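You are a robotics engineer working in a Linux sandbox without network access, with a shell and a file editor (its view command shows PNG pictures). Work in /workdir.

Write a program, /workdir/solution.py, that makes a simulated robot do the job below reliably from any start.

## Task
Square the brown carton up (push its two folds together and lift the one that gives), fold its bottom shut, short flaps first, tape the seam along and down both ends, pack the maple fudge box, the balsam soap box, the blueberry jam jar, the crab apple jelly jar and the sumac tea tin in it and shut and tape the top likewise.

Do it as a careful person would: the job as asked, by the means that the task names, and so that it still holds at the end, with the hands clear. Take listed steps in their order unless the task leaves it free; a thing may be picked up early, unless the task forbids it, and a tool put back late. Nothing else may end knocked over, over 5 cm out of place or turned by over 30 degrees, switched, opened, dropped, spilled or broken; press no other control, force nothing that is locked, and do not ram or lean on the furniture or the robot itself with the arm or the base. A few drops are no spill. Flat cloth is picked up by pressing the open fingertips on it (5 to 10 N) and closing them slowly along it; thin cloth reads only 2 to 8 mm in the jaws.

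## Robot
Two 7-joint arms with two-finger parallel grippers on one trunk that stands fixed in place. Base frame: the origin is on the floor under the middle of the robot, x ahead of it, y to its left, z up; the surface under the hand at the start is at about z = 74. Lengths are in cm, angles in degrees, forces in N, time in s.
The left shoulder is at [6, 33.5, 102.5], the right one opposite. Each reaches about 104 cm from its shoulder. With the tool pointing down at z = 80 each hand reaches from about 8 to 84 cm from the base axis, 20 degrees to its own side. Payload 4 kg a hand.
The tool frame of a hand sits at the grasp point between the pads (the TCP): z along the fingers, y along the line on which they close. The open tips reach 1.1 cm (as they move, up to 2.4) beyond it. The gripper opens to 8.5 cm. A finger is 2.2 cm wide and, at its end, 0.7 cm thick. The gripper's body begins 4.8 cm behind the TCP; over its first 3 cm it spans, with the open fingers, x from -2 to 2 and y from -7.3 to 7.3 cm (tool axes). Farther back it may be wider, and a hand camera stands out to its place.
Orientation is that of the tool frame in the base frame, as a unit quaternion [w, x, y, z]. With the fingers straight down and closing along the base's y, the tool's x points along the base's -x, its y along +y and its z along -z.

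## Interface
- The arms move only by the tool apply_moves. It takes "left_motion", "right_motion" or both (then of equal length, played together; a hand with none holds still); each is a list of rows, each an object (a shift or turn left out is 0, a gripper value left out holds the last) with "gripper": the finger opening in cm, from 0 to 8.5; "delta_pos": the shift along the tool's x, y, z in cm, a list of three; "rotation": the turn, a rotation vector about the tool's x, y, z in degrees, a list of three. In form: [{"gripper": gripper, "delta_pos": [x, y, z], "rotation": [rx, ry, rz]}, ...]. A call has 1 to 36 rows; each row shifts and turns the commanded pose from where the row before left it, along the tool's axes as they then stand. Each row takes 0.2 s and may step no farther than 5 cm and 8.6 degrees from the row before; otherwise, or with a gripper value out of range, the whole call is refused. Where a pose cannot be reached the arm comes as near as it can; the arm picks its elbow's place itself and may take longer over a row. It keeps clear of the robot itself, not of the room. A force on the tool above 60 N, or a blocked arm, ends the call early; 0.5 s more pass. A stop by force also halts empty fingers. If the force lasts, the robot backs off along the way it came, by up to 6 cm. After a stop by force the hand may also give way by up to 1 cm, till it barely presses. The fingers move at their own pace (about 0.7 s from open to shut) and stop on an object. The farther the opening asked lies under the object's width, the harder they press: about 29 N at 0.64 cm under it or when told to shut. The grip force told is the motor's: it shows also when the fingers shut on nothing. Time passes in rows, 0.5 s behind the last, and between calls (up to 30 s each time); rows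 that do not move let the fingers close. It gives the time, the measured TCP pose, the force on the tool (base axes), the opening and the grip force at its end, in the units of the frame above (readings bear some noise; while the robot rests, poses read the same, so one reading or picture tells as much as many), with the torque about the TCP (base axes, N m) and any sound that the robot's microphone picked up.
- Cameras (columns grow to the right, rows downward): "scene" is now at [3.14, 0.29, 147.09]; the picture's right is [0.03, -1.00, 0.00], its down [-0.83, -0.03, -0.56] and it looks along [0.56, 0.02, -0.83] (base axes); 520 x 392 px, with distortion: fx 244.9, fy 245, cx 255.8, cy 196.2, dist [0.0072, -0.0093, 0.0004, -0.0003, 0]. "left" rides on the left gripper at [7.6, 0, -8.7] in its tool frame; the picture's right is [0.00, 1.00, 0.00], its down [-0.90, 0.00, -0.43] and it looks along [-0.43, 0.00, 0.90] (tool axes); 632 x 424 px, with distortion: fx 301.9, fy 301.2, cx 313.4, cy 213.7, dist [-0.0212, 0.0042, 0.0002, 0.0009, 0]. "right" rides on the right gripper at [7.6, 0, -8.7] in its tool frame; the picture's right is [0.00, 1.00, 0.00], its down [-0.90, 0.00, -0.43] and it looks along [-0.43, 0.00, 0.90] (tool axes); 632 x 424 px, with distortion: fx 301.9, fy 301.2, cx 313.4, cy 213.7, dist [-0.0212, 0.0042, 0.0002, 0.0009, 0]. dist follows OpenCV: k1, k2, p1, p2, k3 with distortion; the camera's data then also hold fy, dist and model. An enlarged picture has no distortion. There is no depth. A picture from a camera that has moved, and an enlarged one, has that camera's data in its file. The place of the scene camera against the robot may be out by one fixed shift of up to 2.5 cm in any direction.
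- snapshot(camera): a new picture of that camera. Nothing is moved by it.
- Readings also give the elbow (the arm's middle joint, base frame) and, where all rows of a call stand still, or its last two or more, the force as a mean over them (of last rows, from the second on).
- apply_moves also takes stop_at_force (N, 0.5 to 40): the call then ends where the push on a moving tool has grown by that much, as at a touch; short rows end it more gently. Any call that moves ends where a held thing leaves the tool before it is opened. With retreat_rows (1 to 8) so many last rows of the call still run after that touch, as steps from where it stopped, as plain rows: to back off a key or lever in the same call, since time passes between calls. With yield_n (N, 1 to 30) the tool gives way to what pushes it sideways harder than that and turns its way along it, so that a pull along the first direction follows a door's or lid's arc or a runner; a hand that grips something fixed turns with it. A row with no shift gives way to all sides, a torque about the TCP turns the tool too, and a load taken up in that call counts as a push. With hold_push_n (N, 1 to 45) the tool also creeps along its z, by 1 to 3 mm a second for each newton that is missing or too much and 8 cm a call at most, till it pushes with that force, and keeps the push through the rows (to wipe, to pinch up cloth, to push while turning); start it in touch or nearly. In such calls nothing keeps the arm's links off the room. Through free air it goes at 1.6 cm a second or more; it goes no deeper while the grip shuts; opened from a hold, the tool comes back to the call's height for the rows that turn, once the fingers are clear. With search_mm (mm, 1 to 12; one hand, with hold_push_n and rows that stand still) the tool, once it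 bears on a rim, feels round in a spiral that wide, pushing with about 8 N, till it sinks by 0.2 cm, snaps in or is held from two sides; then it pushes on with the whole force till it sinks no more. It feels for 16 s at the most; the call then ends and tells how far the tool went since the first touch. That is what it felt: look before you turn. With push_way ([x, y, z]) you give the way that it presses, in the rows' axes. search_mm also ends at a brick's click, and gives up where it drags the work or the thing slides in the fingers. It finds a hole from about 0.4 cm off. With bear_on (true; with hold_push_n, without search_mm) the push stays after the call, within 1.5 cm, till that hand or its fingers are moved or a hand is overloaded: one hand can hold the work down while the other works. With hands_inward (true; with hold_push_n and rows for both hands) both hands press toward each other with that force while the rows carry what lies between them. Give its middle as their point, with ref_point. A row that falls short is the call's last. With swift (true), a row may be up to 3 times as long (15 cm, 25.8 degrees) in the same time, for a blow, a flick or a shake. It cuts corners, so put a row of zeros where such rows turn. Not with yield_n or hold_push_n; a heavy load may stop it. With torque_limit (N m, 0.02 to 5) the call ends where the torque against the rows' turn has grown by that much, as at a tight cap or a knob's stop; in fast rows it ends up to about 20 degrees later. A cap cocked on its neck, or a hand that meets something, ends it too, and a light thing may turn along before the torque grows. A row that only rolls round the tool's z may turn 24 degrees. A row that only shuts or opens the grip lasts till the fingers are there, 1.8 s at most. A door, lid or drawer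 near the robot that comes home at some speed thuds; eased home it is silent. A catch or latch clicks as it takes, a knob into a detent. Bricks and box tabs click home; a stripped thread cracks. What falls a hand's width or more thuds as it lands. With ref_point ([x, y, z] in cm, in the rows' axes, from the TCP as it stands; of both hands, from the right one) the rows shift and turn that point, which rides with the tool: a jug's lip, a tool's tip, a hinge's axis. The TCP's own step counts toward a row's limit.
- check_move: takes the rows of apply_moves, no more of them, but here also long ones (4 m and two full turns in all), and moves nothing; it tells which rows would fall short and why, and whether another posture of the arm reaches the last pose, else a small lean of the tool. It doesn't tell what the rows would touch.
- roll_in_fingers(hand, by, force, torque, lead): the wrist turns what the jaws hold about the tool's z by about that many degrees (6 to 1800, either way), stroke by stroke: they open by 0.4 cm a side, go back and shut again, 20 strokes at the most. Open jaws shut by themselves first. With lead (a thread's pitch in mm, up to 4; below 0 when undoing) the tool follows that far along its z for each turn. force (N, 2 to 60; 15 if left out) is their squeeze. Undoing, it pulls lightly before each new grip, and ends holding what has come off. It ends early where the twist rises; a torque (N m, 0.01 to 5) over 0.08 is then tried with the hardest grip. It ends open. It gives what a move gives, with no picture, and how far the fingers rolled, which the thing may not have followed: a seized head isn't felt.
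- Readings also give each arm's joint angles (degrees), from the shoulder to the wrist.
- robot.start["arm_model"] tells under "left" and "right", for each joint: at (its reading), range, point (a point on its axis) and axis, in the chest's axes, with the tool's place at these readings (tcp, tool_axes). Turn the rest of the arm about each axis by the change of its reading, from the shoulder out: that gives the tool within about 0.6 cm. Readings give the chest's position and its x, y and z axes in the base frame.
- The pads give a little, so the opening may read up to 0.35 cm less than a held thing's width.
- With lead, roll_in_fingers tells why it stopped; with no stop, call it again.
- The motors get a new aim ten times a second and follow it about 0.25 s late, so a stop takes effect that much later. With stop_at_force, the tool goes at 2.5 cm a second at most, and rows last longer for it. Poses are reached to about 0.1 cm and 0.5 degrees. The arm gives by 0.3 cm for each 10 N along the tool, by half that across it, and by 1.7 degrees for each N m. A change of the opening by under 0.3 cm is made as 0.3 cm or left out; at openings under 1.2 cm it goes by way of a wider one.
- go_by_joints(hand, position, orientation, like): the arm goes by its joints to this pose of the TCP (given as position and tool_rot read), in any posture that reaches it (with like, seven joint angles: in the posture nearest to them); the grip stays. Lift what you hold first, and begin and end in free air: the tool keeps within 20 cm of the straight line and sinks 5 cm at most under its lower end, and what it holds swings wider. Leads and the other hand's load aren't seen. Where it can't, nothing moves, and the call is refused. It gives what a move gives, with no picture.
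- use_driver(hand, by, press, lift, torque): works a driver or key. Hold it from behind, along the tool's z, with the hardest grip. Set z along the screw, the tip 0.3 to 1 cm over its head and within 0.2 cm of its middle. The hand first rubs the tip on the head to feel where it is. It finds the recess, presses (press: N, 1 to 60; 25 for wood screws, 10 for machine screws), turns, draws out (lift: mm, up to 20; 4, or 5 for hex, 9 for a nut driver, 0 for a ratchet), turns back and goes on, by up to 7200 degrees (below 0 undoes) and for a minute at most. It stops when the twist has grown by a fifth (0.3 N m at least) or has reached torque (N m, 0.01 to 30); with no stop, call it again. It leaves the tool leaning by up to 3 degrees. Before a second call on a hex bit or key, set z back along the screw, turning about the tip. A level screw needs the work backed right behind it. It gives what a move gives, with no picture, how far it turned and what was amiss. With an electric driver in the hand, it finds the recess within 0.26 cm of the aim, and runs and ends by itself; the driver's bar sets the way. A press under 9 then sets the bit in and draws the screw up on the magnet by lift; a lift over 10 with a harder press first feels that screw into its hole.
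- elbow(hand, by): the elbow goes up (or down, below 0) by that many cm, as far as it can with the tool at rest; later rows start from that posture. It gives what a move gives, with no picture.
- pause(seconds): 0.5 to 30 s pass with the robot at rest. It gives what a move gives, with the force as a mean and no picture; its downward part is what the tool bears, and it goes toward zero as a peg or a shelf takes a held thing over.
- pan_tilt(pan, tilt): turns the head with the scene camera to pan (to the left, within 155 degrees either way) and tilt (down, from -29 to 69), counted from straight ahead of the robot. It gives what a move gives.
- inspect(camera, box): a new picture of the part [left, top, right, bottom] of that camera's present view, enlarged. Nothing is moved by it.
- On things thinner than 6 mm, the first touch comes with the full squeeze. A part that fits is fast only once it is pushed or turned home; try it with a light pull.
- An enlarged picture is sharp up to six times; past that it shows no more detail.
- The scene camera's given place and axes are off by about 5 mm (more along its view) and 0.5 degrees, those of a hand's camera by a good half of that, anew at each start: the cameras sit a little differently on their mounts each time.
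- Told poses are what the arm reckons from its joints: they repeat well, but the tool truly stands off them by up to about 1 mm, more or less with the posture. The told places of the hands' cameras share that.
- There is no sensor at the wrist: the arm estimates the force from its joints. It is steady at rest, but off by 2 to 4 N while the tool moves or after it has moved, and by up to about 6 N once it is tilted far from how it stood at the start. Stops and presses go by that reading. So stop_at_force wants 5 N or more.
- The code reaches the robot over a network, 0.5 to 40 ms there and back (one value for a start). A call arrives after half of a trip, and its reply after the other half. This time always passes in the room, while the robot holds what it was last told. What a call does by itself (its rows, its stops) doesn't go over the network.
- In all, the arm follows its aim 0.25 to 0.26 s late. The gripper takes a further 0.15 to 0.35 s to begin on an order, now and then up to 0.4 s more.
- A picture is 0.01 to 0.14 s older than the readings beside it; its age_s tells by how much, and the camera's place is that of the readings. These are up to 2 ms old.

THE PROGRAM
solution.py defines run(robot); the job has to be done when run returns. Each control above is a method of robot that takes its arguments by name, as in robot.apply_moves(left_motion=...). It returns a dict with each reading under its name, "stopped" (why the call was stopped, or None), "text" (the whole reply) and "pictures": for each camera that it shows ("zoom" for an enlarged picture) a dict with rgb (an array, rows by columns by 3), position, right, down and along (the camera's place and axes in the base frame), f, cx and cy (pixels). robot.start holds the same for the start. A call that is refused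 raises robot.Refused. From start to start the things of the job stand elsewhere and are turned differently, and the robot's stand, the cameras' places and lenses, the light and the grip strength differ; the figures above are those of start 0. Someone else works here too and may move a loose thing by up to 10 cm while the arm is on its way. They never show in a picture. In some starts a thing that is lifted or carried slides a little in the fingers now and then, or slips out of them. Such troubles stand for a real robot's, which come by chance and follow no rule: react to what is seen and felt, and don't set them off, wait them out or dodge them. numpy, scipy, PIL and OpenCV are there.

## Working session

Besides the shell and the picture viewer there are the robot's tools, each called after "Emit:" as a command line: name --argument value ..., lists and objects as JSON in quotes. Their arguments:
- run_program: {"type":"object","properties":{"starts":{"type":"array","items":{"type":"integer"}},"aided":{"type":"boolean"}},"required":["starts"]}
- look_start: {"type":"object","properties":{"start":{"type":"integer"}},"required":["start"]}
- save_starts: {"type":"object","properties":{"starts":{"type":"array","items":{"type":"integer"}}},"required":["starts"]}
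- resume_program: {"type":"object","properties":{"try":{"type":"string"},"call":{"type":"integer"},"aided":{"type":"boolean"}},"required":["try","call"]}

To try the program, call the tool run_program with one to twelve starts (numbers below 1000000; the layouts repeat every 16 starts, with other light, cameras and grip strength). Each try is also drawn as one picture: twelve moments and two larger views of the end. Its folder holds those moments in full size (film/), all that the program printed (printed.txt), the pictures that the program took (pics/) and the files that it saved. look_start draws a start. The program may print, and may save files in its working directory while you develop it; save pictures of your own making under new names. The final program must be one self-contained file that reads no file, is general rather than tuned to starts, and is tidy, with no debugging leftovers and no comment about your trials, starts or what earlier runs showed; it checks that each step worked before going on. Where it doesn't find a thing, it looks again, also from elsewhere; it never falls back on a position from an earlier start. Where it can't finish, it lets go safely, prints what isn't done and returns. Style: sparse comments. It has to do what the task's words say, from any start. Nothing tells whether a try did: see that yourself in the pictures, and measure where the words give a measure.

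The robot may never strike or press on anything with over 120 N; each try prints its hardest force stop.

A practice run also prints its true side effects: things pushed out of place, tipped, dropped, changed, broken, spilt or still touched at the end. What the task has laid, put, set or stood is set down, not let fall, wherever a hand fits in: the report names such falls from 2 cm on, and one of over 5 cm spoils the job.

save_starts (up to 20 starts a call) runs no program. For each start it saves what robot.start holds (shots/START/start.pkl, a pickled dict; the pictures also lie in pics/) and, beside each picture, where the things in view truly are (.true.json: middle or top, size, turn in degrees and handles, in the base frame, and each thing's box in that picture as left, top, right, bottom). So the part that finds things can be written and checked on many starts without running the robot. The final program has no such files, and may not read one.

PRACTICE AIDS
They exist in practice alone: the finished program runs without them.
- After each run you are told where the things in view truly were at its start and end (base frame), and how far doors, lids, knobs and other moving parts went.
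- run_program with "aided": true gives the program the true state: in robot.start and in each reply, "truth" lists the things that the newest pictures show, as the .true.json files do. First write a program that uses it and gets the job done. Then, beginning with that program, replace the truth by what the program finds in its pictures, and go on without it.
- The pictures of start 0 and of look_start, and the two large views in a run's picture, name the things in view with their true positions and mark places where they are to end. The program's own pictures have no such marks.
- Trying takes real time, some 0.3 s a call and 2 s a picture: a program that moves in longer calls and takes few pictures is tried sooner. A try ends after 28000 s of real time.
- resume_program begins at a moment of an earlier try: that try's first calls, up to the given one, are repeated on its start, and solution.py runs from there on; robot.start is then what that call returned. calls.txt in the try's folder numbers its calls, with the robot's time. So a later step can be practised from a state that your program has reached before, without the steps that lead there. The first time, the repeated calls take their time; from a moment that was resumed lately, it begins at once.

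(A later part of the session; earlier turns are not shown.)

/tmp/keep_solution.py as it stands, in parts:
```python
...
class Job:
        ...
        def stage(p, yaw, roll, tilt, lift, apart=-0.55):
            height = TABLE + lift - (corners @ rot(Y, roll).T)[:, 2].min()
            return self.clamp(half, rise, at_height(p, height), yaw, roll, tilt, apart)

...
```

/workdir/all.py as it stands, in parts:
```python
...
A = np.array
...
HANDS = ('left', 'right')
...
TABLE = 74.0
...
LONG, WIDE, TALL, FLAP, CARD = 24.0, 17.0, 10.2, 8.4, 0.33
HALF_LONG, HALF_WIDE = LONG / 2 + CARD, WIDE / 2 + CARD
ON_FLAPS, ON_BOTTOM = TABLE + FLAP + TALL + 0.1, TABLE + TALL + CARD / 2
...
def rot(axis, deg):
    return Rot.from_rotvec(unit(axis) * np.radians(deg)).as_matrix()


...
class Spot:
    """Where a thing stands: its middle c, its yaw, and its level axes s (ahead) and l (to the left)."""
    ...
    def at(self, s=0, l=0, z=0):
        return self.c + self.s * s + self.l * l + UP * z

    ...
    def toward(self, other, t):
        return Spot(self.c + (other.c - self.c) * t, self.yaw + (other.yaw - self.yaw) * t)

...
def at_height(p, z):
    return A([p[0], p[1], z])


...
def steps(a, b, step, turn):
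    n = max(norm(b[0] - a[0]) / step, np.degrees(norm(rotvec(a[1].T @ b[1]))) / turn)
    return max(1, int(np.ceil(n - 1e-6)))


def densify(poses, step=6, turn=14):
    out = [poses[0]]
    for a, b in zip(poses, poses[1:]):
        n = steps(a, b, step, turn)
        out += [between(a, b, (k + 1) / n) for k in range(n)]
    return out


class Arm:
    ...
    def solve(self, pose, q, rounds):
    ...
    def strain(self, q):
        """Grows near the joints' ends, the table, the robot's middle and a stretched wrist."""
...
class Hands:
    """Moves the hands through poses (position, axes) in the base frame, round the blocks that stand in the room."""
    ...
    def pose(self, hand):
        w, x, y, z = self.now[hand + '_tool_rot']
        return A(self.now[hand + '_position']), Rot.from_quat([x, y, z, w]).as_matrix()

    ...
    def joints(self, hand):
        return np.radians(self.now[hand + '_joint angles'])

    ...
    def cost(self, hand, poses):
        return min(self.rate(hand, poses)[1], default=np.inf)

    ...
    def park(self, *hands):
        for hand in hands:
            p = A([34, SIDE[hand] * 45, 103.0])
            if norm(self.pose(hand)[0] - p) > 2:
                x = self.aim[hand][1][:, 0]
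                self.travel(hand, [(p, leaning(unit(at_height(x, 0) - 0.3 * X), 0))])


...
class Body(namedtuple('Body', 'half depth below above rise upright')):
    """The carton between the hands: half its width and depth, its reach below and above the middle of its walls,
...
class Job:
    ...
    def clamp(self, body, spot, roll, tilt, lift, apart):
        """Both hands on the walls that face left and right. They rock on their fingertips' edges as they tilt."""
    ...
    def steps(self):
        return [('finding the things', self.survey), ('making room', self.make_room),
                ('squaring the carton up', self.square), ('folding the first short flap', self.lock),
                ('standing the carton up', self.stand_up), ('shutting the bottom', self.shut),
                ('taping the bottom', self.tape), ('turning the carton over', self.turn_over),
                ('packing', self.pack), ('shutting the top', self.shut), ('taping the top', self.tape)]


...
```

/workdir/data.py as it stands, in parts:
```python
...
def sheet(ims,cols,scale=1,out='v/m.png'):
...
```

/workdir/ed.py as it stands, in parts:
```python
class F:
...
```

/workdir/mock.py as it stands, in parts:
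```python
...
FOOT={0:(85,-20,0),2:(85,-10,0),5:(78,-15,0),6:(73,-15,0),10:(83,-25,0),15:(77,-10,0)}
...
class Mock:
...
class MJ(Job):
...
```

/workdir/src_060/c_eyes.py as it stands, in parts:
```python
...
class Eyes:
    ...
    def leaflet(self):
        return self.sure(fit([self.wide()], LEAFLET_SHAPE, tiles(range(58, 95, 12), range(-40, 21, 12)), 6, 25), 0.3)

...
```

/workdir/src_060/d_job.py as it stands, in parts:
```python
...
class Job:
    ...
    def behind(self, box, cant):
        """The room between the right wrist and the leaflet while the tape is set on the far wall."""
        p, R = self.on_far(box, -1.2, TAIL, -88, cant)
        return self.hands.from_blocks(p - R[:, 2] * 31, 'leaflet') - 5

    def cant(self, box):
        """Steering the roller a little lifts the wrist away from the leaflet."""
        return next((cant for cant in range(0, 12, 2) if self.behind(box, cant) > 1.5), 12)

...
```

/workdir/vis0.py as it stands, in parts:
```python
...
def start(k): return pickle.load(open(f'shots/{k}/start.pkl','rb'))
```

```bash
cd /workdir && for r in 058_start73 058_start76 058_start78; do echo $r; grep -n "lay_tape\|feel_wall" runs/$r/log.txt | cut -c1-150 | awk 'NR<=8 || (NR>=30 && NR<=46)' | head -30; done | head -90
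```

```text
058_start73
190:184 t389 lay_tape:1658 appl r[59.6,5.4,113.1] F[4,2,-3] g2.2/39   
192:186 t391 lay_tape:1660 appl r[59.5,5.4,105.6] F[4,3,-5] g2.2/39   
193:187 t392 feel_wall:1632 appl r[59.1,5.4,105.4] F[4,2,-4] g2.2/38   
194:188 t392 feel_wall:1632 appl r[58.9,5.3,105.4] F[4,3,-4] g2.2/39   
195:189 t393 feel_wall:1632 appl r[58.6,5.2,105.3] F[5,3,-4] g2.2/39   
196:190 t394 feel_wall:1632 appl r[58.4,4.9,105.1] F[3,3,-4] g2.2/39   
197:191 t395 feel_wall:1632 appl r[58.3,4.7,105.0] F[4,3,-4] g2.2/38   
198:192 t396 feel_wall:1632 appl r[57.9,4.5,105.0] F[5,3,-6] g2.2/39   
223:217 t443 lay_tape:1687 appl r[52.6,-17.9,114.4] F[4,3,-4] g2.2/39   
384:386 t872 lay_tape:1658 appl r[58.0,7.4,104.5] F[4,2,-3] g2.2/39   
386:388 t874 lay_tape:1660 appl r[57.9,7.4,96.2] F[3,1,-4] g2.2/39   
387:389 t875 feel_wall:1632 appl r[57.6,7.2,96.2] F[3,2,-3] g2.2/38   
388:390 t876 feel_wall:1632 appl r[57.4,7.2,96.2] F[5,3,-4] g2.2/39   
389:391 t876 feel_wall:1632 appl r[57.0,7.0,96.2] F[2,2,-2] g2.2/39   
390:392 t877 feel_wall:1632 appl r[56.9,6.8,96.3] F[3,3,-4] g2.2/39   
391:393 t878 feel_wall:1632 appl r[56.6,6.6,96.3] F[3,4,-4] g2.2/39   
392:394 t878 feel_wall:1632 appl r[56.4,6.6,96.2] F[6,4,-5] g2.2/39   
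393:395 t881 lay_tape:1664 appl r[57.2,4.2,102.7] F[9,4,0] g2.3/39  rip, snap, rip, rip 
394:396 t884 lay_tape:1668 appl r[50.3,0.3,103.4] F[5,3,-2] g2.2/39  rip 
396:398 t888 lay_tape:1671 appl r[42.4,-4.0,103.8] F[4,2,4] g2.2/38  rip, rip 
397:399 t889 lay_tape:1674 appl l[34.4,-8.4,87.4] F[2,1,-1] g7.0/0 stopped in row 3 (left hand): the held thing left the tool; the commanded pose is n
398:400 t890 lay_tape:1674 appl l[34.5,-8.6,90.2] F[1,0,0] g7.0/0   
399:401 t894 lay_tape:1675 appl l[38.9,2.9,87.1] F[0,1,2] g5.0/0   
400:402 t896 lay_tape:1676 appl l[38.9,2.8,86.8] F[-2,4,21] g5.2/5   
402:404 t902 lay_tape:1679 appl r[25.2,-13.3,102.7] F[4,3,-4] g2.2/39  rip, rip, rip, rip 
058_start76
145:142 t313 lay_tape:1658 appl r[57.2,7.4,113.0] F[5,4,-8] g2.2/42   
147:144 t315 lay_tape:1660 appl r[57.2,7.4,104.8] F[5,4,-6] g2.2/42   
148:145 t316 feel_wall:1632 appl r[57.0,7.2,104.7] F[6,6,-8] g2.2/42   
149:146 t317 feel_wall:1632 appl r[56.7,7.0,104.8] F[6,3,-5] g2.2/42   
150:147 t318 feel_wall:1632 appl r[56.5,6.8,104.8] F[7,3,-6] g2.2/42   
151:148 t318 feel_wall:1632 appl r[56.2,6.7,104.8] F[6,4,-5] g2.2/42   
152:149 t319 feel_wall:1632 appl r[55.9,6.5,104.8] F[6,3,-7] g2.2/42   
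153:150 t320 feel_wall:1632 appl r[55.7,6.3,104.8] F[7,3,-7] g2.2/41   
178:175 t363 lay_tape:1686 appl r[18.0,-16.7,113.4] F[6,2,-6] g2.2/42  snap 
179:176 t366 lay_tape:1687 appl r[51.2,-16.2,114.3] F[5,3,-8] g2.2/42   
354:360 t835 lay_tape:1658 appl r[55.6,10.2,104.4] F[7,2,-5] g2.2/42   
356:362 t837 lay_tape:1660 appl r[55.5,10.1,96.2] F[6,3,-5] g2.2/42   
357:363 t838 feel_wall:1632 appl r[55.3,9.9,96.3] F[5,2,-6] g2.2/42   
358:364 t838 feel_wall:1632 appl r[55.0,9.8,96.2] F[4,2,-5] g2.2/42   
359:365 t839 feel_wall:1632 appl r[54.8,9.7,96.2] F[4,2,-4] g2.2/41   
360:366 t840 feel_wall:1632 appl r[54.6,9.5,96.2] F[5,1,-6] g2.2/41   
361:367 t841 feel_wall:1632 appl r[54.3,9.4,96.2] F[7,4,-7] g2.2/42   
362:368 t841 feel_wall:1632 appl r[54.1,9.2,96.3] F[7,3,-6] g2.2/42   
363:369 t844 lay_tape:1664 appl r[55.4,6.3,102.9] F[11,5,0] g2.3/42  rip, snap, rip, rip 
364:370 t848 lay_tape:1668 appl r[48.5,2.2,103.5] F[10,4,-3] g2.2/42  rip 
366:372 t850 lay_tape:1671 appl r[40.9,-2.4,103.7] F[8,4,5] g2.2/42  rip, rip 
367:373 t852 lay_tape:1674 appl l[33.3,-7.1,86.5] F[0,0,-2] g7.0/0 stopped in row 3 (left hand): the held thing left the tool; the commanded pose is n
368:374 t853 lay_tape:1674 appl l[33.5,-7.3,90.1] F[-1,1,-2] g7.0/0   
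369:375 t857 lay_tape:1675 appl l[37.0,4.3,87.3] F[-1,-1,-1] g5.0/0   
370:376 t859 lay_tape:1676 appl l[37.0,4.2,86.7] F[-3,2,22] g5.1/6   
058_start78
126:123 t290 lay_tape:1658 appl r[60.1,4.8,113.0] F[-1,0,-6] g2.2/32   
128:125 t292 lay_tape:1660 appl r[60.2,4.8,104.8] F[-2,0,-3] g2.2/32   
129:126 t292 feel_wall:1632 appl r[59.8,4.6,104.7] F[-1,1,-4] g2.2/32   
130:127 t293 feel_wall:1632 appl r[59.6,4.5,104.7] F[-2,2,-4] g2.2/31   
131:128 t294 feel_wall:1632 appl r[59.4,4.3,104.8] F[-2,1,-4] g2.2/32   
132:129 t294 feel_wall:1632 appl r[59.1,4.3,104.7] F[1,1,-5] g2.2/32   
133:130 t295 feel_wall:1632 appl r[58.8,4.1,104.7] F[0,0,-4] g2.2/32   
134:131 t296 feel_wall:1632 appl r[58.6,3.9,104.7] F[0,2,-6] g2.2/31   
159:156 t339 lay_tape:1686 appl r[19.7,-17.3,113.2] F[-2,1,-5] g2.2/32  snap 
160:157 t342 lay_tape:1687 appl r[52.9,-18.5,114.4] F[-1,1,-4] g2.2/32   
336:343 t804 lay_tape:1658 appl r[58.6,6.4,105.1] F[-2,1,-4] g2.2/32   
338:345 t806 lay_tape:1660 appl r[58.6,6.4,96.8] F[-2,1,-4] g2.2/32   
339:346 t807 feel_wall:1632 appl r[58.3,6.3,96.8] F[-1,0,-4] g2.2/32   
340:347 t808 feel_wall:1632 appl r[58.1,6.1,96.9] F[-1,0,-3] g2.2/31   
341:348 t808 feel_wall:1632 appl r[57.8,5.9,96.8] F[-1,0,-3] g2.2/32   
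342:349 t809 feel_wall:1632 appl r[57.6,5.9,96.8] F[0,2,-4] g2.2/32   
343:350 t810 feel_wall:1632 appl r[57.3,5.7,96.9] F[0,2,-3] g2.2/32   
344:351 t810 feel_wall:1632 appl r[57.0,5.6,96.8] F[2,3,-4] g2.2/32   
345:352 t814 lay_tape:1664 appl r[57.6,3.6,102.9] F[4,5,-7] g2.3/32  rip, snap, rip, rip 
346:353 t816 lay_tape:1668 appl r[50.3,-0.2,103.9] F[1,4,-3] g2.2/32  rip 
348:355 t819 lay_tape:1671 appl r[42.6,-4.4,104.5] F[2,2,5] g2.2/32  rip 
349:356 t821 lay_tape:1674 appl l[34.8,-9.0,87.3] F[-1,1,0] g7.0/0 stopped in row 4 (left hand): the held thing left the tool; the commanded pose is n
350:357 t822 lay_tape:1674 appl l[35.2,-9.1,90.1] F[0,0,1] g7.0/0   
351:358 t826 lay_tape:1675 appl l[39.3,2.4,87.2] F[1,0,0] g5.0/0   
352:359 t827 lay_tape:1676 appl l[39.3,2.4,86.7] F[-4,6,22] g5.2/6   
```

```bash
cd /workdir && cat gs.py; cat runs/060_start87/printed.txt; grep -n "left the tool" runs/060_start87/calls.txt | cut -c1-200 | head; sed -n 1,3p runs/060_start87/calls.txt | cut -c1-200; cat data.py; cat src/dev_check.py; grep -h "EYE leaflet" runs/058*/log.txt | cut -c1-120
```

```text
import glob,sys,json,cv2,numpy as np
from data import sheet
ims=[]
for d in sorted(sum((glob.glob('runs/'+a) for a in sys.argv[1:]),[])):
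    P=sorted(glob.glob(d+'/pics/*.png'))
    for i,a in enumerate(P):
        if a.endswith('scene.png') and int(a.split('/')[-1][:3])>170:
            print(d[-3:],[p.split('/')[-1][:-4] for p in P[i-5:i+3]])
            im=cv2.imread(a)[...,::-1][40:290,170:500].copy()
            cv2.putText(im,d[-3:].strip('t')+' '+a.split('/')[-1][:3],(2,12),0,0.45,(255,255,0),1); ims.append(im)
sheet(ims,4)
Once more: the tape gun slipped out.
Once more: the tape gun slipped out.
Once more: a hand came down on the gun.
The carton is packed and taped.
1 2.6 s go_by_joints
2 5.2 s go_by_joints
3 7.7 s go_by_joints
import pickle,glob,cv2,numpy as np
def load(run):
    out=[]
    with open(sorted(glob.glob(f'runs/{run}/data.pkl'))[-1],'rb') as f:
        while True:
            try: d=pickle.load(f)
            except EOFError: break
            d['pic']['rgb']=cv2.imdecode(np.frombuffer(d['pic'].pop('png'),np.uint8),1)[...,::-1].copy()
            d['T']={t['name']:t for t in d['truth'] or []}
            out.append(d)
    return out
def sheet(ims,cols,scale=1,out='v/m.png'):
    ims=[cv2.resize(i,None,fx=scale,fy=scale,interpolation=cv2.INTER_AREA) for i in ims]
    h=max(i.shape[0] for i in ims);w=max(i.shape[1] for i in ims)
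    M=np.zeros((h*((len(ims)+cols-1)//cols),w*cols,3),np.uint8)
    for k,i in enumerate(ims):
        if i.ndim==2: i=np.repeat((np.clip(i,0,1)*255).astype(np.uint8)[...,None],3,2)
        M[k//cols*h:k//cols*h+i.shape[0],k%cols*w:k%cols*w+i.shape[1]]=i
    cv2.imwrite(out,M[...,::-1])


def tspot(n, z=TABLE):
    T = TT
    if n not in T:
        return None
    t = T[n]
    if n == 'brown carton' and z == TABLE:
        f = Spot(at_height(t['centre'], TABLE), t['yaw'] + 90); return Spot(f.at(l=-8.5), f.yaw)
    if n == 'brown carton':
        g = lambda k: A(T[n + k]['centre']) if n + k in T and T[n + k]['call'] >= t['call'] - 2 else None
        f, yaw = g(''), t['yaw']
        if g(' back wall') is not None:
            return Spot(at_height((f + g(' back wall')) / 2, z), yaw)
        for k in (' left wall', ' right wall', ' left top flap', ' right top flap'):
            if g(k) is not None:
                s = frame(yaw)[0]
                return Spot(at_height(g(k) - s * 12 * np.sign((g(k) - f) @ s), z), yaw)
        return None
    if n == 'red tape gun':
        g = Spot(at_height(t['centre'], GUN_LEVEL), t['yaw']); return Spot(g.at(-8.9, -1.67), g.yaw)
    return Spot(at_height(t['centre'], TABLE), t['yaw'])


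SCORE = [0]
_fit = fit


def fit(*a, **k):
    r = _fit(*a, **k); SCORE[0] = r[1]
    return r


def report(what, n, found, z=TABLE):
    t = tspot(n, z)
    if not found or not t:
        return log('EYE', CALLS[0], what, found and (found.c.round(1).tolist(), round(found.yaw)), 'score %.2f' % SCORE[0])
    log('EYE', CALLS[0], what, found.c[:2].round(1).tolist(), round(found.yaw), 'err', (-found.local(t.c)).round(2).tolist(),
        '%.1f' % (wrap(found.yaw - t.yaw, 180) if 'jar' not in n and 'tin' not in n else 0), 'score %.2f' % SCORE[0])


def checked(method, thing):
    f = getattr(Eyes, method)

    def call(self, *a, **k):
        r = f(self, *a, **k)
        try:
            tell(self, r, a)
        except Exception as e:
            log('EYE log error', method, repr(e)[:100])
        return r

    def tell(self, r, a):
        if method == 'find_good':
            report('good ' + a[1][:5], a[1], r)
        elif method in ('between_fingers', 'in_carton'):
            report(method + ' ' + a[0][:5], a[0], r)
        elif method == 'carton':
            SCORE[0] = r[1]
            report(method, thing, r[0], a[0].c[2]) if abs(a[1] - HALF_LONG) < .1 else log('EYE', CALLS[0], 'tube %.0f' % a[1], (r[0].c - a[0].c).round(1).tolist(), round(r[0].yaw - a[0].yaw, 1), 'score %.2f' % SCORE[0])
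        elif thing:
            report(method, thing, r)
        else:
            log('EYE', CALLS[0], method, [(x.c.round(1).tolist(), round(x.yaw)) for x in r] if isinstance(r, tuple) else
                (r.c.round(1).tolist(), round(r.yaw)) if isinstance(r, Spot) else r if r is None else np.round(A(r, float), 2), 'score %.2f' % SCORE[0])
        if method == 'measure_cameras':
            log('EYE shifts', {k: v.round(2).tolist() for k, v in self.shift.items()}, round(self.turn, 2))
    setattr(Eyes, method, call)


for _m, _t in (('flat_from_above', 'brown carton'), ('measure_hand_camera', 'brown carton'), ('measure_cameras', 'brown carton'), ('flat', 'brown carton'),
               ('carton', 'brown carton'), ('find_good', ''), ('gun', 'red tape gun'), ('gun_from_above', 'red tape gun'), ('leaflet', ''), ('borders', ''), ('gun_in_hand', ''), ('in_carton', ''), ('taped', '')):
    checked(_m, _t)
```

```bash
cd /workdir && python3 gs.py '060_start87'; grep -h "EYE.*leaflet" runs/058*/log.txt | cut -c1-120
```

```text
t87 ['179_right', '192_right', '199_right', '203_right', '215_right', '221_scene', '222_right', '225_right']
t87 ['360_zoom', '365_zoom', '366_zoom', '390_right', '394_right', '400_scene', '401_right', '403_scene']
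t87 ['366_zoom', '390_right', '394_right', '400_scene', '401_right', '403_scene', '404_scene', '405_right']
t87 ['390_right', '394_right', '400_scene', '401_right', '403_scene', '404_scene', '405_right', '407_scene']
t87 ['400_scene', '401_right', '403_scene', '404_scene', '405_right', '407_scene', '408_scene', '409_right']
t87 ['401_right', '403_scene', '404_scene', '405_right', '407_scene', '408_scene', '409_right', '411_scene']
t87 ['404_scene', '405_right', '407_scene', '408_scene', '409_right', '411_scene', '414_right', '420_scene']
t87 ['407_scene', '408_scene', '409_right', '411_scene', '414_right', '420_scene', '421_right', '425_right']
EYE 7 leaflet ([69.8, -34.2, 74.0], -7) score 0.56
EYE 22 leaflet ([68.5, -34.9, 74.0], -7) score 0.55
EYE 7 leaflet ([61.8, -15.1, 74.0], -17) score 0.55
EYE 22 leaflet ([63.3, -16.1, 74.0], -17) score 0.53
EYE 6 leaflet ([81.1, -27.7, 74.0], -2) score 0.66
EYE 21 leaflet ([84.0, -27.9, 74.0], -3) score 0.60
EYE 7 leaflet ([68.8, -13.6, 74.0], 5) score 0.59
EYE 24 leaflet ([68.4, -15.4, 74.0], 5) score 0.58
EYE 6 leaflet ([62.9, -3.3, 74.0], -5) score 0.73
EYE 23 leaflet ([62.6, -2.9, 74.0], -6) score 0.70
EYE 7 leaflet ([68.6, -9.5, 74.0], 3) score 0.61
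EYE 22 leaflet ([69.4, -11.4, 74.0], 3) score 0.56
EYE 7 leaflet ([64.3, -22.8, 74.0], -17) score 0.63
EYE 24 leaflet ([63.2, -23.4, 74.0], -17) score 0.56
EYE 7 leaflet ([78.5, -2.2, 74.0], 7) score 0.49
EYE 22 leaflet ([77.1, -1.5, 74.0], 7) score 0.49
```

```bash
cd /workdir && python3 - <<'E'
import cv2,glob
from data import sheet
d='runs/060_start87/pics/'
ims=[cv2.imread(d+n+'.png')[...,::-1] for n in ('400_scene','401_right','414_right','420_scene','421_right','425_right')]
ims[0]=cv2.resize(ims[0][60:272,200:516],None,fx=2,fy=2,interpolation=cv2.INTER_CUBIC)
ims[3]=cv2.resize(ims[3][60:272,200:516],None,fx=2,fy=2,interpolation=cv2.INTER_CUBIC)
sheet(ims,3,0.85)
E
```

```text
(no output)
```

View /workdir/v/m.png

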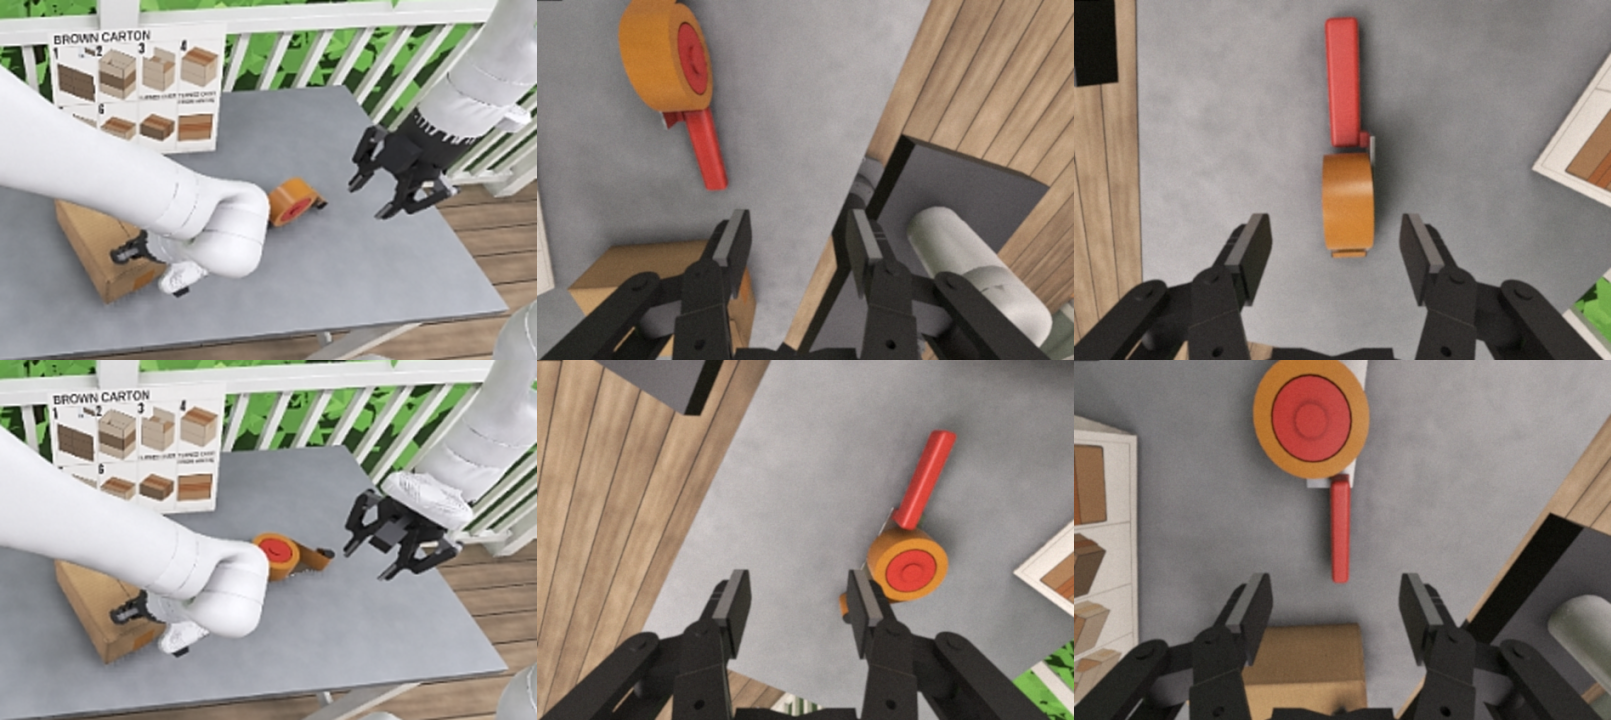

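```bash
cd /workdir && python3 - <<'E'
from ed import F
c=F('c_eyes.py'); d=F('d_job.py')
c("((0, 0), (19.3, 26.5))","((0, 0), (13.9, 26.3))")
d("rot(Y, 36)","rot(Y, 28)")
d("self.leaflet.at(-0.7) + axes[:, 2] * 16.4, axes, A([0.5, 21, 16.4])","self.leaflet.at(-0.7) + axes[:, 2] * 15.3, axes, A([0.5, 21, 15.3])")
d("nearest = np.clip(self.edge + 15.5, 40, 51)","nearest = np.clip(self.edge + 15.5, 40.5, 51)")
d("            if self.behind(Spot(at_height(self.work.c, ON_BOTTOM), self.work.yaw), np.clip(2 * (47 - x), 0, 10)) > 2:",
  "            if self.behind(Spot(at_height(self.work.c, ON_BOTTOM), self.work.yaw), 8 + 1.2 * (47 - x)) > 1.5:")
d("next((cant for cant in range(0, 12, 2) if self.behind(box, cant) > 1.5), 12)","next((cant for cant in range(0, 16, 2) if self.behind(box, cant) > 1.5), 16)")
m=F('./mock.py')
m("L.at(-8.9)","L.at(-9.65)")
m("FOOT={0:(85,-20,0),2:(85,-10,0),5:(78,-15,0),6:(73,-15,0),10:(83,-25,0),15:(77,-10,0)}","FOOT={0:(84.4,-18.5,-1),2:(83,-11,-2),5:(77,-10.6,-8),6:(74.8,-16.6,8),10:(84,-27.5,-2),15:(76.5,-1.5,6)}")
m("return Spot([*FOOT[s.k][:2],TABLE],0)","return Spot([*FOOT[s.k][:2],TABLE],FOOT[s.k][2])")
m("round(j.work.yaw),'calls'","round(j.work.yaw),'cant',[(j.cant(b),round(float(j.behind(b,j.cant(b))),1)) for z in (ON_FLAPS,ON_BOTTOM) for b in [Spot(at_height(j.work.c,z),j.work.yaw)]],'calls'")
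r=F('dev_run.py')
r("*[k for k in r if 'reach' in k], *(['q","*[k for k in r if 'reach' in k or 'leant' in k], *(['q")
E
sh mall.sh
```

```text
0 ok work [48. -9.] 21 cant [(0, 15.0), (0, 11.1)] calls 289 rows 2036 swings 51 T~779 cpu 15 suma[41, 0]>[58, 16] blue[52, 8]>[58, 26] bals[66, 4]>[68, 22] flat+4.4
     taping the top {'low': 4.9} 
1 ok work [45.6 -6.8] 25 cant [(0, 1.9), (10, 1.7)] calls 290 rows 2081 swings 44 T~761 cpu 16 mapl[46, -2]>[39, 21] suma[54, -11]>[65, 12] crab[32, -8]>[56, 18] blue[21, -5]>[50, 27]
     taping the bottom {'post': 2.4, 'leaf': 1.8} 
     taping the top {'post': 2.4, 'low': 4.9, 'leaf': 1.7} 
2 ok work [48. -9.] 21 cant [(0, 13.3), (0, 9.4)] calls 257 rows 1910 swings 41 T~696 cpu 15 bals[62, 13]>[60, 19]
     taping the top {'low': 4.9} 
3 ok work [46.5 -7.7] 23 cant [(0, 2.5), (8, 1.7)] calls 275 rows 1908 swings 51 T~745 cpu 16 bals[60, 12]>[64, 15] crab[47, 18]>[47, 22]
     taping the bottom {'post': 2.7} 
     packing {'room': 4.9} ('left', 4, [24.0, 19.0, 77.0], [0.1, 0.2, -1.0], ['put_in', 'pick', 'grip'])
     taping the top {'post': 2.7, 'low': 4.9, 'leaf': 1.6} 
4 ok work [47.  -8.1] 22 cant [(0, 5.3), (2, 2.2)] calls 294 rows 2053 swings 50 T~782 cpu 16 suma[44, 0]>[58, 17] bals[58, 2]>[69, 20] blue[35, 0]>[30, 11] mapl[46, 14]>[46, 23]
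     taping the bottom {'post': 2.9} 
     taping the top {'post': 2.9, 'low': 4.9} 
5 ok work [48.5 -9.5] 20 cant [(0, 5.8), (0, 1.9)] calls 259 rows 1920 swings 44 T~711 cpu 15 bals[65, -1]>[69, 20]
     taping the top {'low': 4.9, 'leaf': 1.9} 
6 ok work [47.  -8.1] 22 cant [(0, 8.7), (0, 4.8)] calls 271 rows 1956 swings 44 T~725 cpu 15 blue[47, 15]>[38, 17] bals[58, 16]>[66, 17]
     taping the bottom {'post': 2.9} 
     taping the top {'post': 2.9, 'low': 4.9} 
7 ok work [47.  -8.1] 22 cant [(0, 5.7), (0, 1.8)] calls 273 rows 1943 swings 50 T~747 cpu 15 mapl[49, 8]>[39, 15] suma[28, 8]>[39, 26]
     taping the bottom {'post': 2.9} 
     packing {'room': 2.9} ('left', 6, [41.0, 1.0, 100.0], [0.2, 0.0, -1.0], ['put_in', 'place'])
     taping the top {'post': 2.9, 'low': 4.9, 'leaf': 1.8} 
8 ok work [46.1 -7.2] 24 cant [(0, 1.9), (10, 1.9)] calls 290 rows 2033 swings 46 T~760 cpu 16 suma[52, -2]>[63, 15] bals[61, 3]>[60, 26] mapl[51, 16]>[48, 24] blue[34, 9]>[35, 12]
     taping the bottom {'post': 2.5, 'leaf': 1.8} 
     taping the top {'post': 2.5, 'low': 4.9, 'leaf': 1.9} 
9 ok work [41.  -2.4] 32 cant [(6, 2.5), (16, 2.1)] calls 298 rows 2077 swings 42 T~758 cpu 16 bals[47, 13]>[53, 24] blue[26, 8]>[34, 32] suma[59, 11]>[63, 15] mapl[39, 22]>[45, 36] flat+5.2
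     folding the first short flap {'room': 1.2} ('left', 4, [33.0, -8.0, 80.0], [0.3, -0.8, -0.5], ['go'])
     taping the bottom {'post': 1.3} 
     turning the carton over {'room': 3.7} ('left', 4, [34.0, 9.0, 88.0], [0.3, -0.4, -0.9], ['roll_over', 'retry', 'attempt'])
     taping the top {'post': 1.3, 'low': 4.9, 'leaf': -1.7} 
10 ok work [48. -9.] 21 cant [(0, 14.7), (0, 10.8)] calls 286 rows 2079 swings 39 T~739 cpu 15 suma[53, -4]>[58, 18] blue[40, -1]>[40, 26] bals[62, 8]>[68, 21] mapl[46, 16]>[40, 14]
     taping the top {'low': 4.9} 
11 ok work [46.1 -7.2] 24 cant [(0, 2.5), (10, 2.0)] calls 265 rows 1952 swings 42 T~713 cpu 14 crab[38, 16]>[34, 18] flat+1.7
     folding the first short flap {'room': 4.6} ('left', 4, [36.0, -7.0, 80.0], [0.3, -0.8, -0.5], ['go'])
     taping the bottom {'post': 2.5} 
     packing {'room': 3.1} ('left', 4, [30.0, 29.0, 77.0], [-0.0, -0.2, -1.0], ['put_in', 'pick', 'grip'])
     taping the top {'post': 2.5, 'low': 4.9, 'leaf': 1.9} 
12 ok work [40.5 -1.9] 32 cant [(6, 2.2), (16, 1.1)] calls 270 rows 1942 swings 38 T~698 cpu 16 crab[49, 12]>[56, 19] mapl[41, 22]>[68, 28]
     taping the bottom {'post': 1.2} 
     turning the carton over {'room': 2.8} ('left', 4, [33.0, 9.0, 88.0], [0.3, -0.4, -0.9], ['roll_over', 'retry', 'attempt'])
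     taping the top {'post': 1.2, 'low': 4.9, 'leaf': -1.9} 
13 ok work [47.  -8.1] 22 cant [(0, 2.8), (8, 1.7)] calls 281 rows 2044 swings 46 T~756 cpu 15 bals[47, 1]>[59, 18] suma[38, 4]>[43, 26] mapl[45, 15]>[55, 30]
     taping the bottom {'post': 2.9} 
     taping the top {'post': 2.9, 'low': 4.9, 'leaf': 1.6} 
   SHORT turning the carton over left [41.3 -0.8 89.9] [ 0.01 -0.91 -0.42] [-36.  89. -87. 123.  84.  22. 175.]
   SHORT turning the carton over left [41.2 -0.3 89.9] [ 0.01 -0.91 -0.42] [-37.  93. -90. 123.  85.  27. 175.]
14 FAIL turning the carton over: a move was cut short: out of reach work [42.4 -3.7] 29 cant [(4, 1.9), (14, 2.0)] calls 121 rows 864 swings 24 T~339 cpu 8
     folding the first short flap {'room': 3.5} ('left', 4, [34.0, -9.0, 80.0], [0.3, -0.8, -0.5], ['go'])
     taping the bottom {'post': 1.5, 'leaf': 1.9} 
15 ok work [47.  -8.1] 22 cant [(0, 12.6), (0, 9.1)] calls 258 rows 1894 swings 48 T~720 cpu 15 flat+0.6
     taping the bottom {'post': 2.9} 
     taping the top {'post': 2.9, 'low': 4.9} 
```

```bash
cd /workdir && grep -h "EYE.*gun_in_hand" runs/058_start7[36]/log.txt | cut -c1-100 | head -34; cat > t_tmp.py <<'E'
from mock import *
k=int(sys.argv[1])
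_b=MJ.best
def best(s,options):
    if 'stages' in options[0]:
        print([(o['stages'][-1][1],round(o['stages'][-1][0].yaw),[round(float(s.hands.cost(h,o[h])),1) for h in HANDS]) for o in options])
    return _b(s,options)
MJ.best=best
r=Mock(k); j=r.job=MJ(r); j.moved=[]
for name,step in j.steps()[:8]:
    r.stage=name
    try: step()
    except Trouble as t: print(t); traceback.print_exc(limit=-4); break
E
for k in 14 9; do python3 t_tmp.py $k 2>&1 | cut -c1-250; done
```

```text
EYE 180 gun_in_hand [-0.26  0.    0.47  0.41] score 0.68
EYE 183 gun_in_hand [-0.28  0.    0.51  0.32] score 0.68
EYE 185 gun_in_hand [-0.23  0.    0.53 -0.04] score 0.68
EYE 197 gun_in_hand [-0.22  0.    0.47  0.53] score 0.68
EYE 203 gun_in_hand [-0.21  0.    0.51  0.24] score 0.68
EYE 206 gun_in_hand [-0.24  0.    0.52 -0.01] score 0.68
EYE 218 gun_in_hand [-0.28 -0.    0.81 -2.07] score 0.68
EYE 220 gun_in_hand [-0.31 -0.    0.76 -2.09] score 0.68
EYE 382 gun_in_hand [-0.13 -0.    0.51  0.15] score 0.69
EYE 385 gun_in_hand [-0.22  0.    0.6  -0.61] score 0.69
EYE 387 gun_in_hand [-0.19  0.    0.61 -0.53] score 0.69
EYE 397 gun_in_hand [-0.11  0.    0.49  0.27] score 0.69
EYE 403 gun_in_hand [-0.09  0.    0.53  0.09] score 0.69
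EYE 406 gun_in_hand [-0.11  0.    0.52 -0.12] score 0.69
EYE 417 gun_in_hand [-0.1  -0.    0.75 -1.2 ] score 0.69
EYE 419 gun_in_hand [-0.12 -0.    0.74 -1.52] score 0.69
EYE 138 gun_in_hand [-0.2  -0.    0.29  0.82] score 0.76
EYE 141 gun_in_hand [-0.2  -0.    0.33  0.53] score 0.76
EYE 143 gun_in_hand [-0.21 -0.    0.34  0.31] score 0.76
EYE 155 gun_in_hand [-0.17  0.    0.27  1.26] score 0.76
EYE 161 gun_in_hand [-0.18  0.    0.29  0.78] score 0.76
EYE 164 gun_in_hand [-0.18 -0.    0.35  0.29] score 0.76
EYE 177 gun_in_hand [-0.17 -0.    0.49 -0.84] score 0.76
EYE 356 gun_in_hand [-0.26 -0.    0.32  0.4 ] score 0.77
EYE 359 gun_in_hand [-0.34 -0.    0.37 -0.34] score 0.77
EYE 361 gun_in_hand [-0.25 -0.    0.4  -0.2 ] score 0.77
EYE 371 gun_in_hand [-0.22  0.    0.21  0.99] score 0.77
EYE 377 gun_in_hand [-0.2  -0.    0.26  0.79] score 0.77
EYE 380 gun_in_hand [-0.17 -0.    0.28  0.35] score 0.77
EYE 392 gun_in_hand [ 0.17 -0.    0.09  2.27] score 0.77
EYE 394 gun_in_hand [ 0.14 -0.    0.05  2.19] score 0.77
Traceback (most recent call last):
  File "all.py", line 1390, in roll_over
    self.retry(attempt)
    ~~~~~~~~~~^^^^^^^^^
  File "all.py", line 932, in retry
    return step()
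  File "all.py", line 1385, in attempt
    hands.go(**{h: shifted(hands.aim[h], spot.l * SIDE[h] * apart + UP * lift) for h in HANDS},
    ~~~~~~~~^^^^^^^^^^^^^^^^^^^^^^^^^^^^^^^^^^^^^^^^^^^^^^^^^^^^^^^^^^^^^^^^^^^^^^^^^^^^^^^^^^^
  File "all.py", line 325, in go
    raise Trouble('a move was cut short: %s' % (self.now['stopped'] or 'out of reach'))
mock.Trouble: a move was cut short: out of reach
[(90, 0, [0.8, 0.2]), (90, -10, [0.5, 0.2])]
[(180, 29, [inf, 1.4]), (180, 22, [inf, 1.2]), (180, 5, [2.3, 1.2]), (-180, 29, [inf, 0.4]), (-180, 22, [inf, 0.4]), (-180, 5, [3.1, 0.4])]
   SHORT turning the carton over left [41.3 -0.8 89.9] [ 0.01 -0.91 -0.42] [-36.  89. -87. 123.  84.  22. 175.]
   SHORT turning the carton over left [41.2 -0.3 89.9] [ 0.01 -0.91 -0.42] [-37.  93. -90. 123.  85.  27. 175.]
a move was cut short: out of reach
[(90, 0, [0.8, 0.2]), (90, -10, [0.5, 0.2])]
[(180, 32, [inf, 1.3]), (180, 25, [inf, 1.1]), (180, 5, [6.2, 1.1]), (-180, 32, [inf, 0.4]), (-180, 25, [inf, 0.4]), (-180, 5, [5.6, 0.4])]
```

```bash
cd /workdir && cat > t_tmp.py <<'E'
from mock import *
r=Mock(9); j=r.job=MJ(r); j.moved=[]
j.hands.park(*HANDS)
body = Body(HALF_WIDE, HALF_LONG, TALL / 2 + FLAP + 0.1, TALL / 2 + CARD / 2, -2, 0)
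def plan(body,start,done,roll,middle,end):
    def tilt(angle):
        return np.interp(abs(angle), [0, 60, 120, 180], [30, 0, 0, -30])
    first, squeeze = 2 * tilt(done), -0.7
    stages = [(start, done, first, lift, apart) for lift, apart in ((10, 4), (0, 2.5), (0, squeeze))]
    stages += [(start.toward(middle, t), done, first * (1 - t / 2), 1.5, squeeze) for t in np.linspace(0, 1, 6)]
    stages += [(middle, a, tilt(a), 1.5, squeeze) for a in np.linspace(done, roll, abs(roll - done) // 10 + 1)[1:]]
    stages += [(middle.toward(end, t), roll, tilt(roll), 1.5, squeeze) for t in (0.33, 0.67, 1)]
    stages += [(end, roll, tilt(roll), lift, apart) for lift, apart in ((-0.05, squeeze), (0, 2), (4, 6))]
    poses = [j.clamp(body, *stage) for stage in stages]
    return {h: [pose[h] for pose in poses] for h in HANDS}
for x in (40.5,42.4,44.5,47):
    W=Spot([x,-10+0.95*(49-x),TABLE],19.5+1.5*(49-x))
    for mx,my,myaw in ((x,-11,5),(max(x,44),-11,5),(max(x,44),-14,5),(max(x,44),-14,10),(max(x,44),-17,10)):
        M=Spot([mx,my,TABLE],myaw); out=''
        for roll in (180,-180):
            for E in (W,Spot(W.c,W.yaw-7),Spot(W.c,5),M):
                p=plan(body,W,0,roll,M,E)
                out+=' %s'%[round(float(j.hands.cost(h,p[h])),1) for h in HANDS]
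            out+=' |'
        print(x,(mx,my,myaw),out,flush=True)
E
python3 t_tmp.py
```

```text
40.5 (40.5, -11, 5)  [inf, 1.2] [inf, 1.1] [5.5, 1.1] [5.5, 1.1] | [inf, 0.6] [inf, 0.6] [6.6, 0.6] [6.6, 0.6] |
40.5 (44, -11, 5)  [inf, 1.1] [inf, 1.1] [5.5, 1.1] [5.5, 1.1] | [inf, 0.6] [inf, 0.6] [6.1, 0.6] [6.1, 0.6] |
40.5 (44, -14, 5)  [inf, 1.5] [inf, 1.5] [5.5, 1.5] [5.5, 1.5] | [inf, 0.6] [inf, 0.6] [6.4, 0.6] [6.4, 0.6] |
40.5 (44, -14, 10)  [inf, 1.8] [inf, 1.8] [7.5, 1.8] [7.5, 1.8] | [inf, 0.6] [inf, 0.6] [6.1, 0.6] [6.1, 0.6] |
40.5 (44, -17, 10)  [inf, 1.8] [inf, 1.8] [7.5, 1.8] [7.5, 1.8] | [inf, 0.6] [inf, 0.6] [6.1, 0.6] [6.1, 0.6] |
42.4 (42.4, -11, 5)  [inf, 1.3] [inf, 1.1] [2.0, 1.1] [1.8, 1.1] | [inf, 0.6] [inf, 0.6] [3.5, 0.6] [3.5, 0.6] |
42.4 (44, -11, 5)  [inf, 1.2] [inf, 1.1] [2.2, 1.1] [2.2, 1.1] | [inf, 0.6] [inf, 0.6] [3.5, 0.6] [3.5, 0.6] |
42.4 (44, -14, 5)  [inf, 1.6] [inf, 1.6] [2.0, 1.6] [2.1, 1.6] | [inf, 0.6] [inf, 0.6] [3.5, 0.6] [3.5, 0.6] |
42.4 (44, -14, 10)  [inf, 1.6] [inf, 1.6] [2.6, 1.6] [2.4, 1.6] | [inf, 0.6] [inf, 0.6] [3.5, 0.6] [3.5, 0.6] |
42.4 (44, -17, 10)  [inf, 1.6] [inf, 1.6] [2.5, 1.6] [2.4, 1.6] | [inf, 0.6] [inf, 0.6] [3.5, 0.6] [3.5, 0.6] |
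44.5 (44.5, -11, 5)  [inf, 1.4] [8.4, 1.4] [2.0, 1.4] [2.0, 1.4] | [inf, 0.6] [8.8, 0.6] [2.8, 0.6] [2.7, 0.6] |
44.5 (44.5, -11, 5)  [inf, 1.4] [8.4, 1.4] [2.0, 1.4] [2.0, 1.4] | [inf, 0.6] [8.8, 0.6] [2.8, 0.6] [2.7, 0.6] |
44.5 (44.5, -14, 5)  [inf, 1.5] [8.3, 1.5] [1.9, 1.5] [1.9, 1.5] | [inf, 0.6] [8.9, 0.6] [2.5, 0.6] [2.5, 0.6] |
44.5 (44.5, -14, 10)  [inf, 1.5] [9.4, 1.5] [2.5, 1.5] [1.7, 1.5] | [inf, 0.6] [9.0, 0.6] [2.5, 0.6] [2.5, 0.6] |
44.5 (44.5, -17, 10)  [inf, 1.8] [9.2, 1.8] [2.4, 1.8] [1.4, 1.8] | [inf, 0.6] [9.1, 0.6] [2.5, 0.6] [2.5, 0.6] |
47 (47, -11, 5)  [8.7, 1.3] [1.3, 1.3] [1.3, 1.3] [1.3, 1.3] | [8.6, 0.6] [2.7, 0.6] [2.7, 0.6] [2.8, 0.6] |
47 (47, -11, 5)  [8.7, 1.3] [1.3, 1.3] [1.3, 1.3] [1.3, 1.3] | [8.6, 0.6] [2.7, 0.6] [2.7, 0.6] [2.8, 0.6] |
47 (47, -14, 5)  [8.5, 1.3] [1.5, 1.3] [1.5, 1.3] [1.5, 1.3] | [8.7, 0.6] [2.5, 0.6] [2.9, 0.6] [2.8, 0.6] |
47 (47, -14, 10)  [8.0, 1.4] [1.5, 1.4] [2.2, 1.4] [1.7, 1.4] | [8.9, 0.6] [2.5, 0.6] [2.5, 0.6] [2.5, 0.6] |
47 (47, -17, 10)  [8.7, 2.1] [1.6, 2.1] [2.3, 2.1] [1.4, 2.1] | [9.0, 0.6] [2.4, 0.6] [2.4, 0.6] [2.4, 0.6] |
```

```bash
cd /workdir && cat > t_tmp.py <<'E'
from mock import *
k=14
_t=Hands.travel
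def travel(s,hand,poses,gap=None):
    _t(s,hand,poses,gap)
    if r.stage.startswith('turning') and hand=='left' and len(poses)>20:
        arm=s.arm[hand]
        for st in ((6,14),(2,5)):
            q=s.joints(hand)[None]; print('steps',st)
            D=densify(poses,*st)
            for i,pose in enumerate(D):
                q,ok=arm.solve(pose,q,6 if st[0]==6 else 12)
                if i%(2 if st[0]==6 else 5)==0 or not ok[0]: print(i,pose[0].round(),np.degrees(q[0]).round().astype(int),arm.strain(q).round(1),ok)
                if not ok[0]: break
Hands.travel=travel
r=Mock(k); j=r.job=MJ(r); j.moved=[]
for name,step in j.steps()[:8]:
    r.stage=name
    try: step()
    except Trouble as t: print(t); break
E
python3 t_tmp.py
```

```text
steps (6, 14)
0 [35.  9. 98.] [ -36   52 -112  129   68   58  137] [0.3] [ True]
2 [36.  8. 88.] [-26  56 -91 137  93  48 119] [1.1] [ True]
4 [37.  5. 89.] [-22  55 -91 131  89  48 122] [0.3] [ True]
6 [39.  3. 89.] [-28  65 -89 134 106  40 127] [0.6] [ True]
8 [41.  1. 88.] [-32  76 -84 130 113  27 143] [0.3] [ True]
10 [41. -1. 90.] [-29  63 -59 123 104 -16 148] [0.3] [ True]
12 [41. -1. 92.] [-30  67 -54 121 107 -30 133] [0.2] [ True]
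14 [40. -1. 93.] [-33  78 -55 125  95 -32 134] [0.2] [ True]
16 [40. -1. 91.] [-34  86 -55 128  85 -32 131] [0.4] [ True]
18 [39. -1. 88.] [-34  91 -53 126  88 -31 113] [0.8] [ True]
20 [40. -1. 90.] [-35  90 -56 127  87 -29  92] [0.7] [ True]
22 [40. -1. 90.] [-35  88 -57 131  68 -29  88] [0.5] [ True]
24 [40. -1. 88.] [-31  79 -57 135  44 -32  82] [0.6] [ True]
26 [41. -1. 86.] [-29  73 -60 131  30 -19  68] [0.1] [ True]
28 [41.  2. 84.] [-33  73 -62 127  27  -5  62] [1.2] [ True]
30 [41.  7. 84.] [-42  75 -65 127  29   2  65] [1.6] [ True]
32 [41.  9. 82.] [-47  78 -64 127  32   6  67] [1.1] [ True]
steps (2, 5)
0 [35.  9. 98.] [ -36   52 -112  129   68   58  137] [0.3] [ True]
5 [36.  8. 89.] [-28  55 -95 136  88  50 122] [0.9] [ True]
10 [38.  5. 89.] [-24  58 -92 132  93  48 123] [0.4] [ True]
15 [40.  2. 89.] [-31  73 -89 133 111  37 135] [0.5] [ True]
20 [41. -1. 89.] [-34  78 -78 125  98  12 164] [1.8] [ True]
22 [41. -1. 90.] [-36  89 -87 123  84  22 175] [10.7] [False]
   SHORT turning the carton over left [41.3 -0.8 89.9] [ 0.01 -0.91 -0.42] [-36.  89. -87. 123.  84.  22. 175.]
   SHORT turning the carton over left [41.2 -0.3 89.9] [ 0.01 -0.91 -0.42] [-37.  93. -90. 123.  85.  27. 175.]
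a move was cut short: out of reach
```

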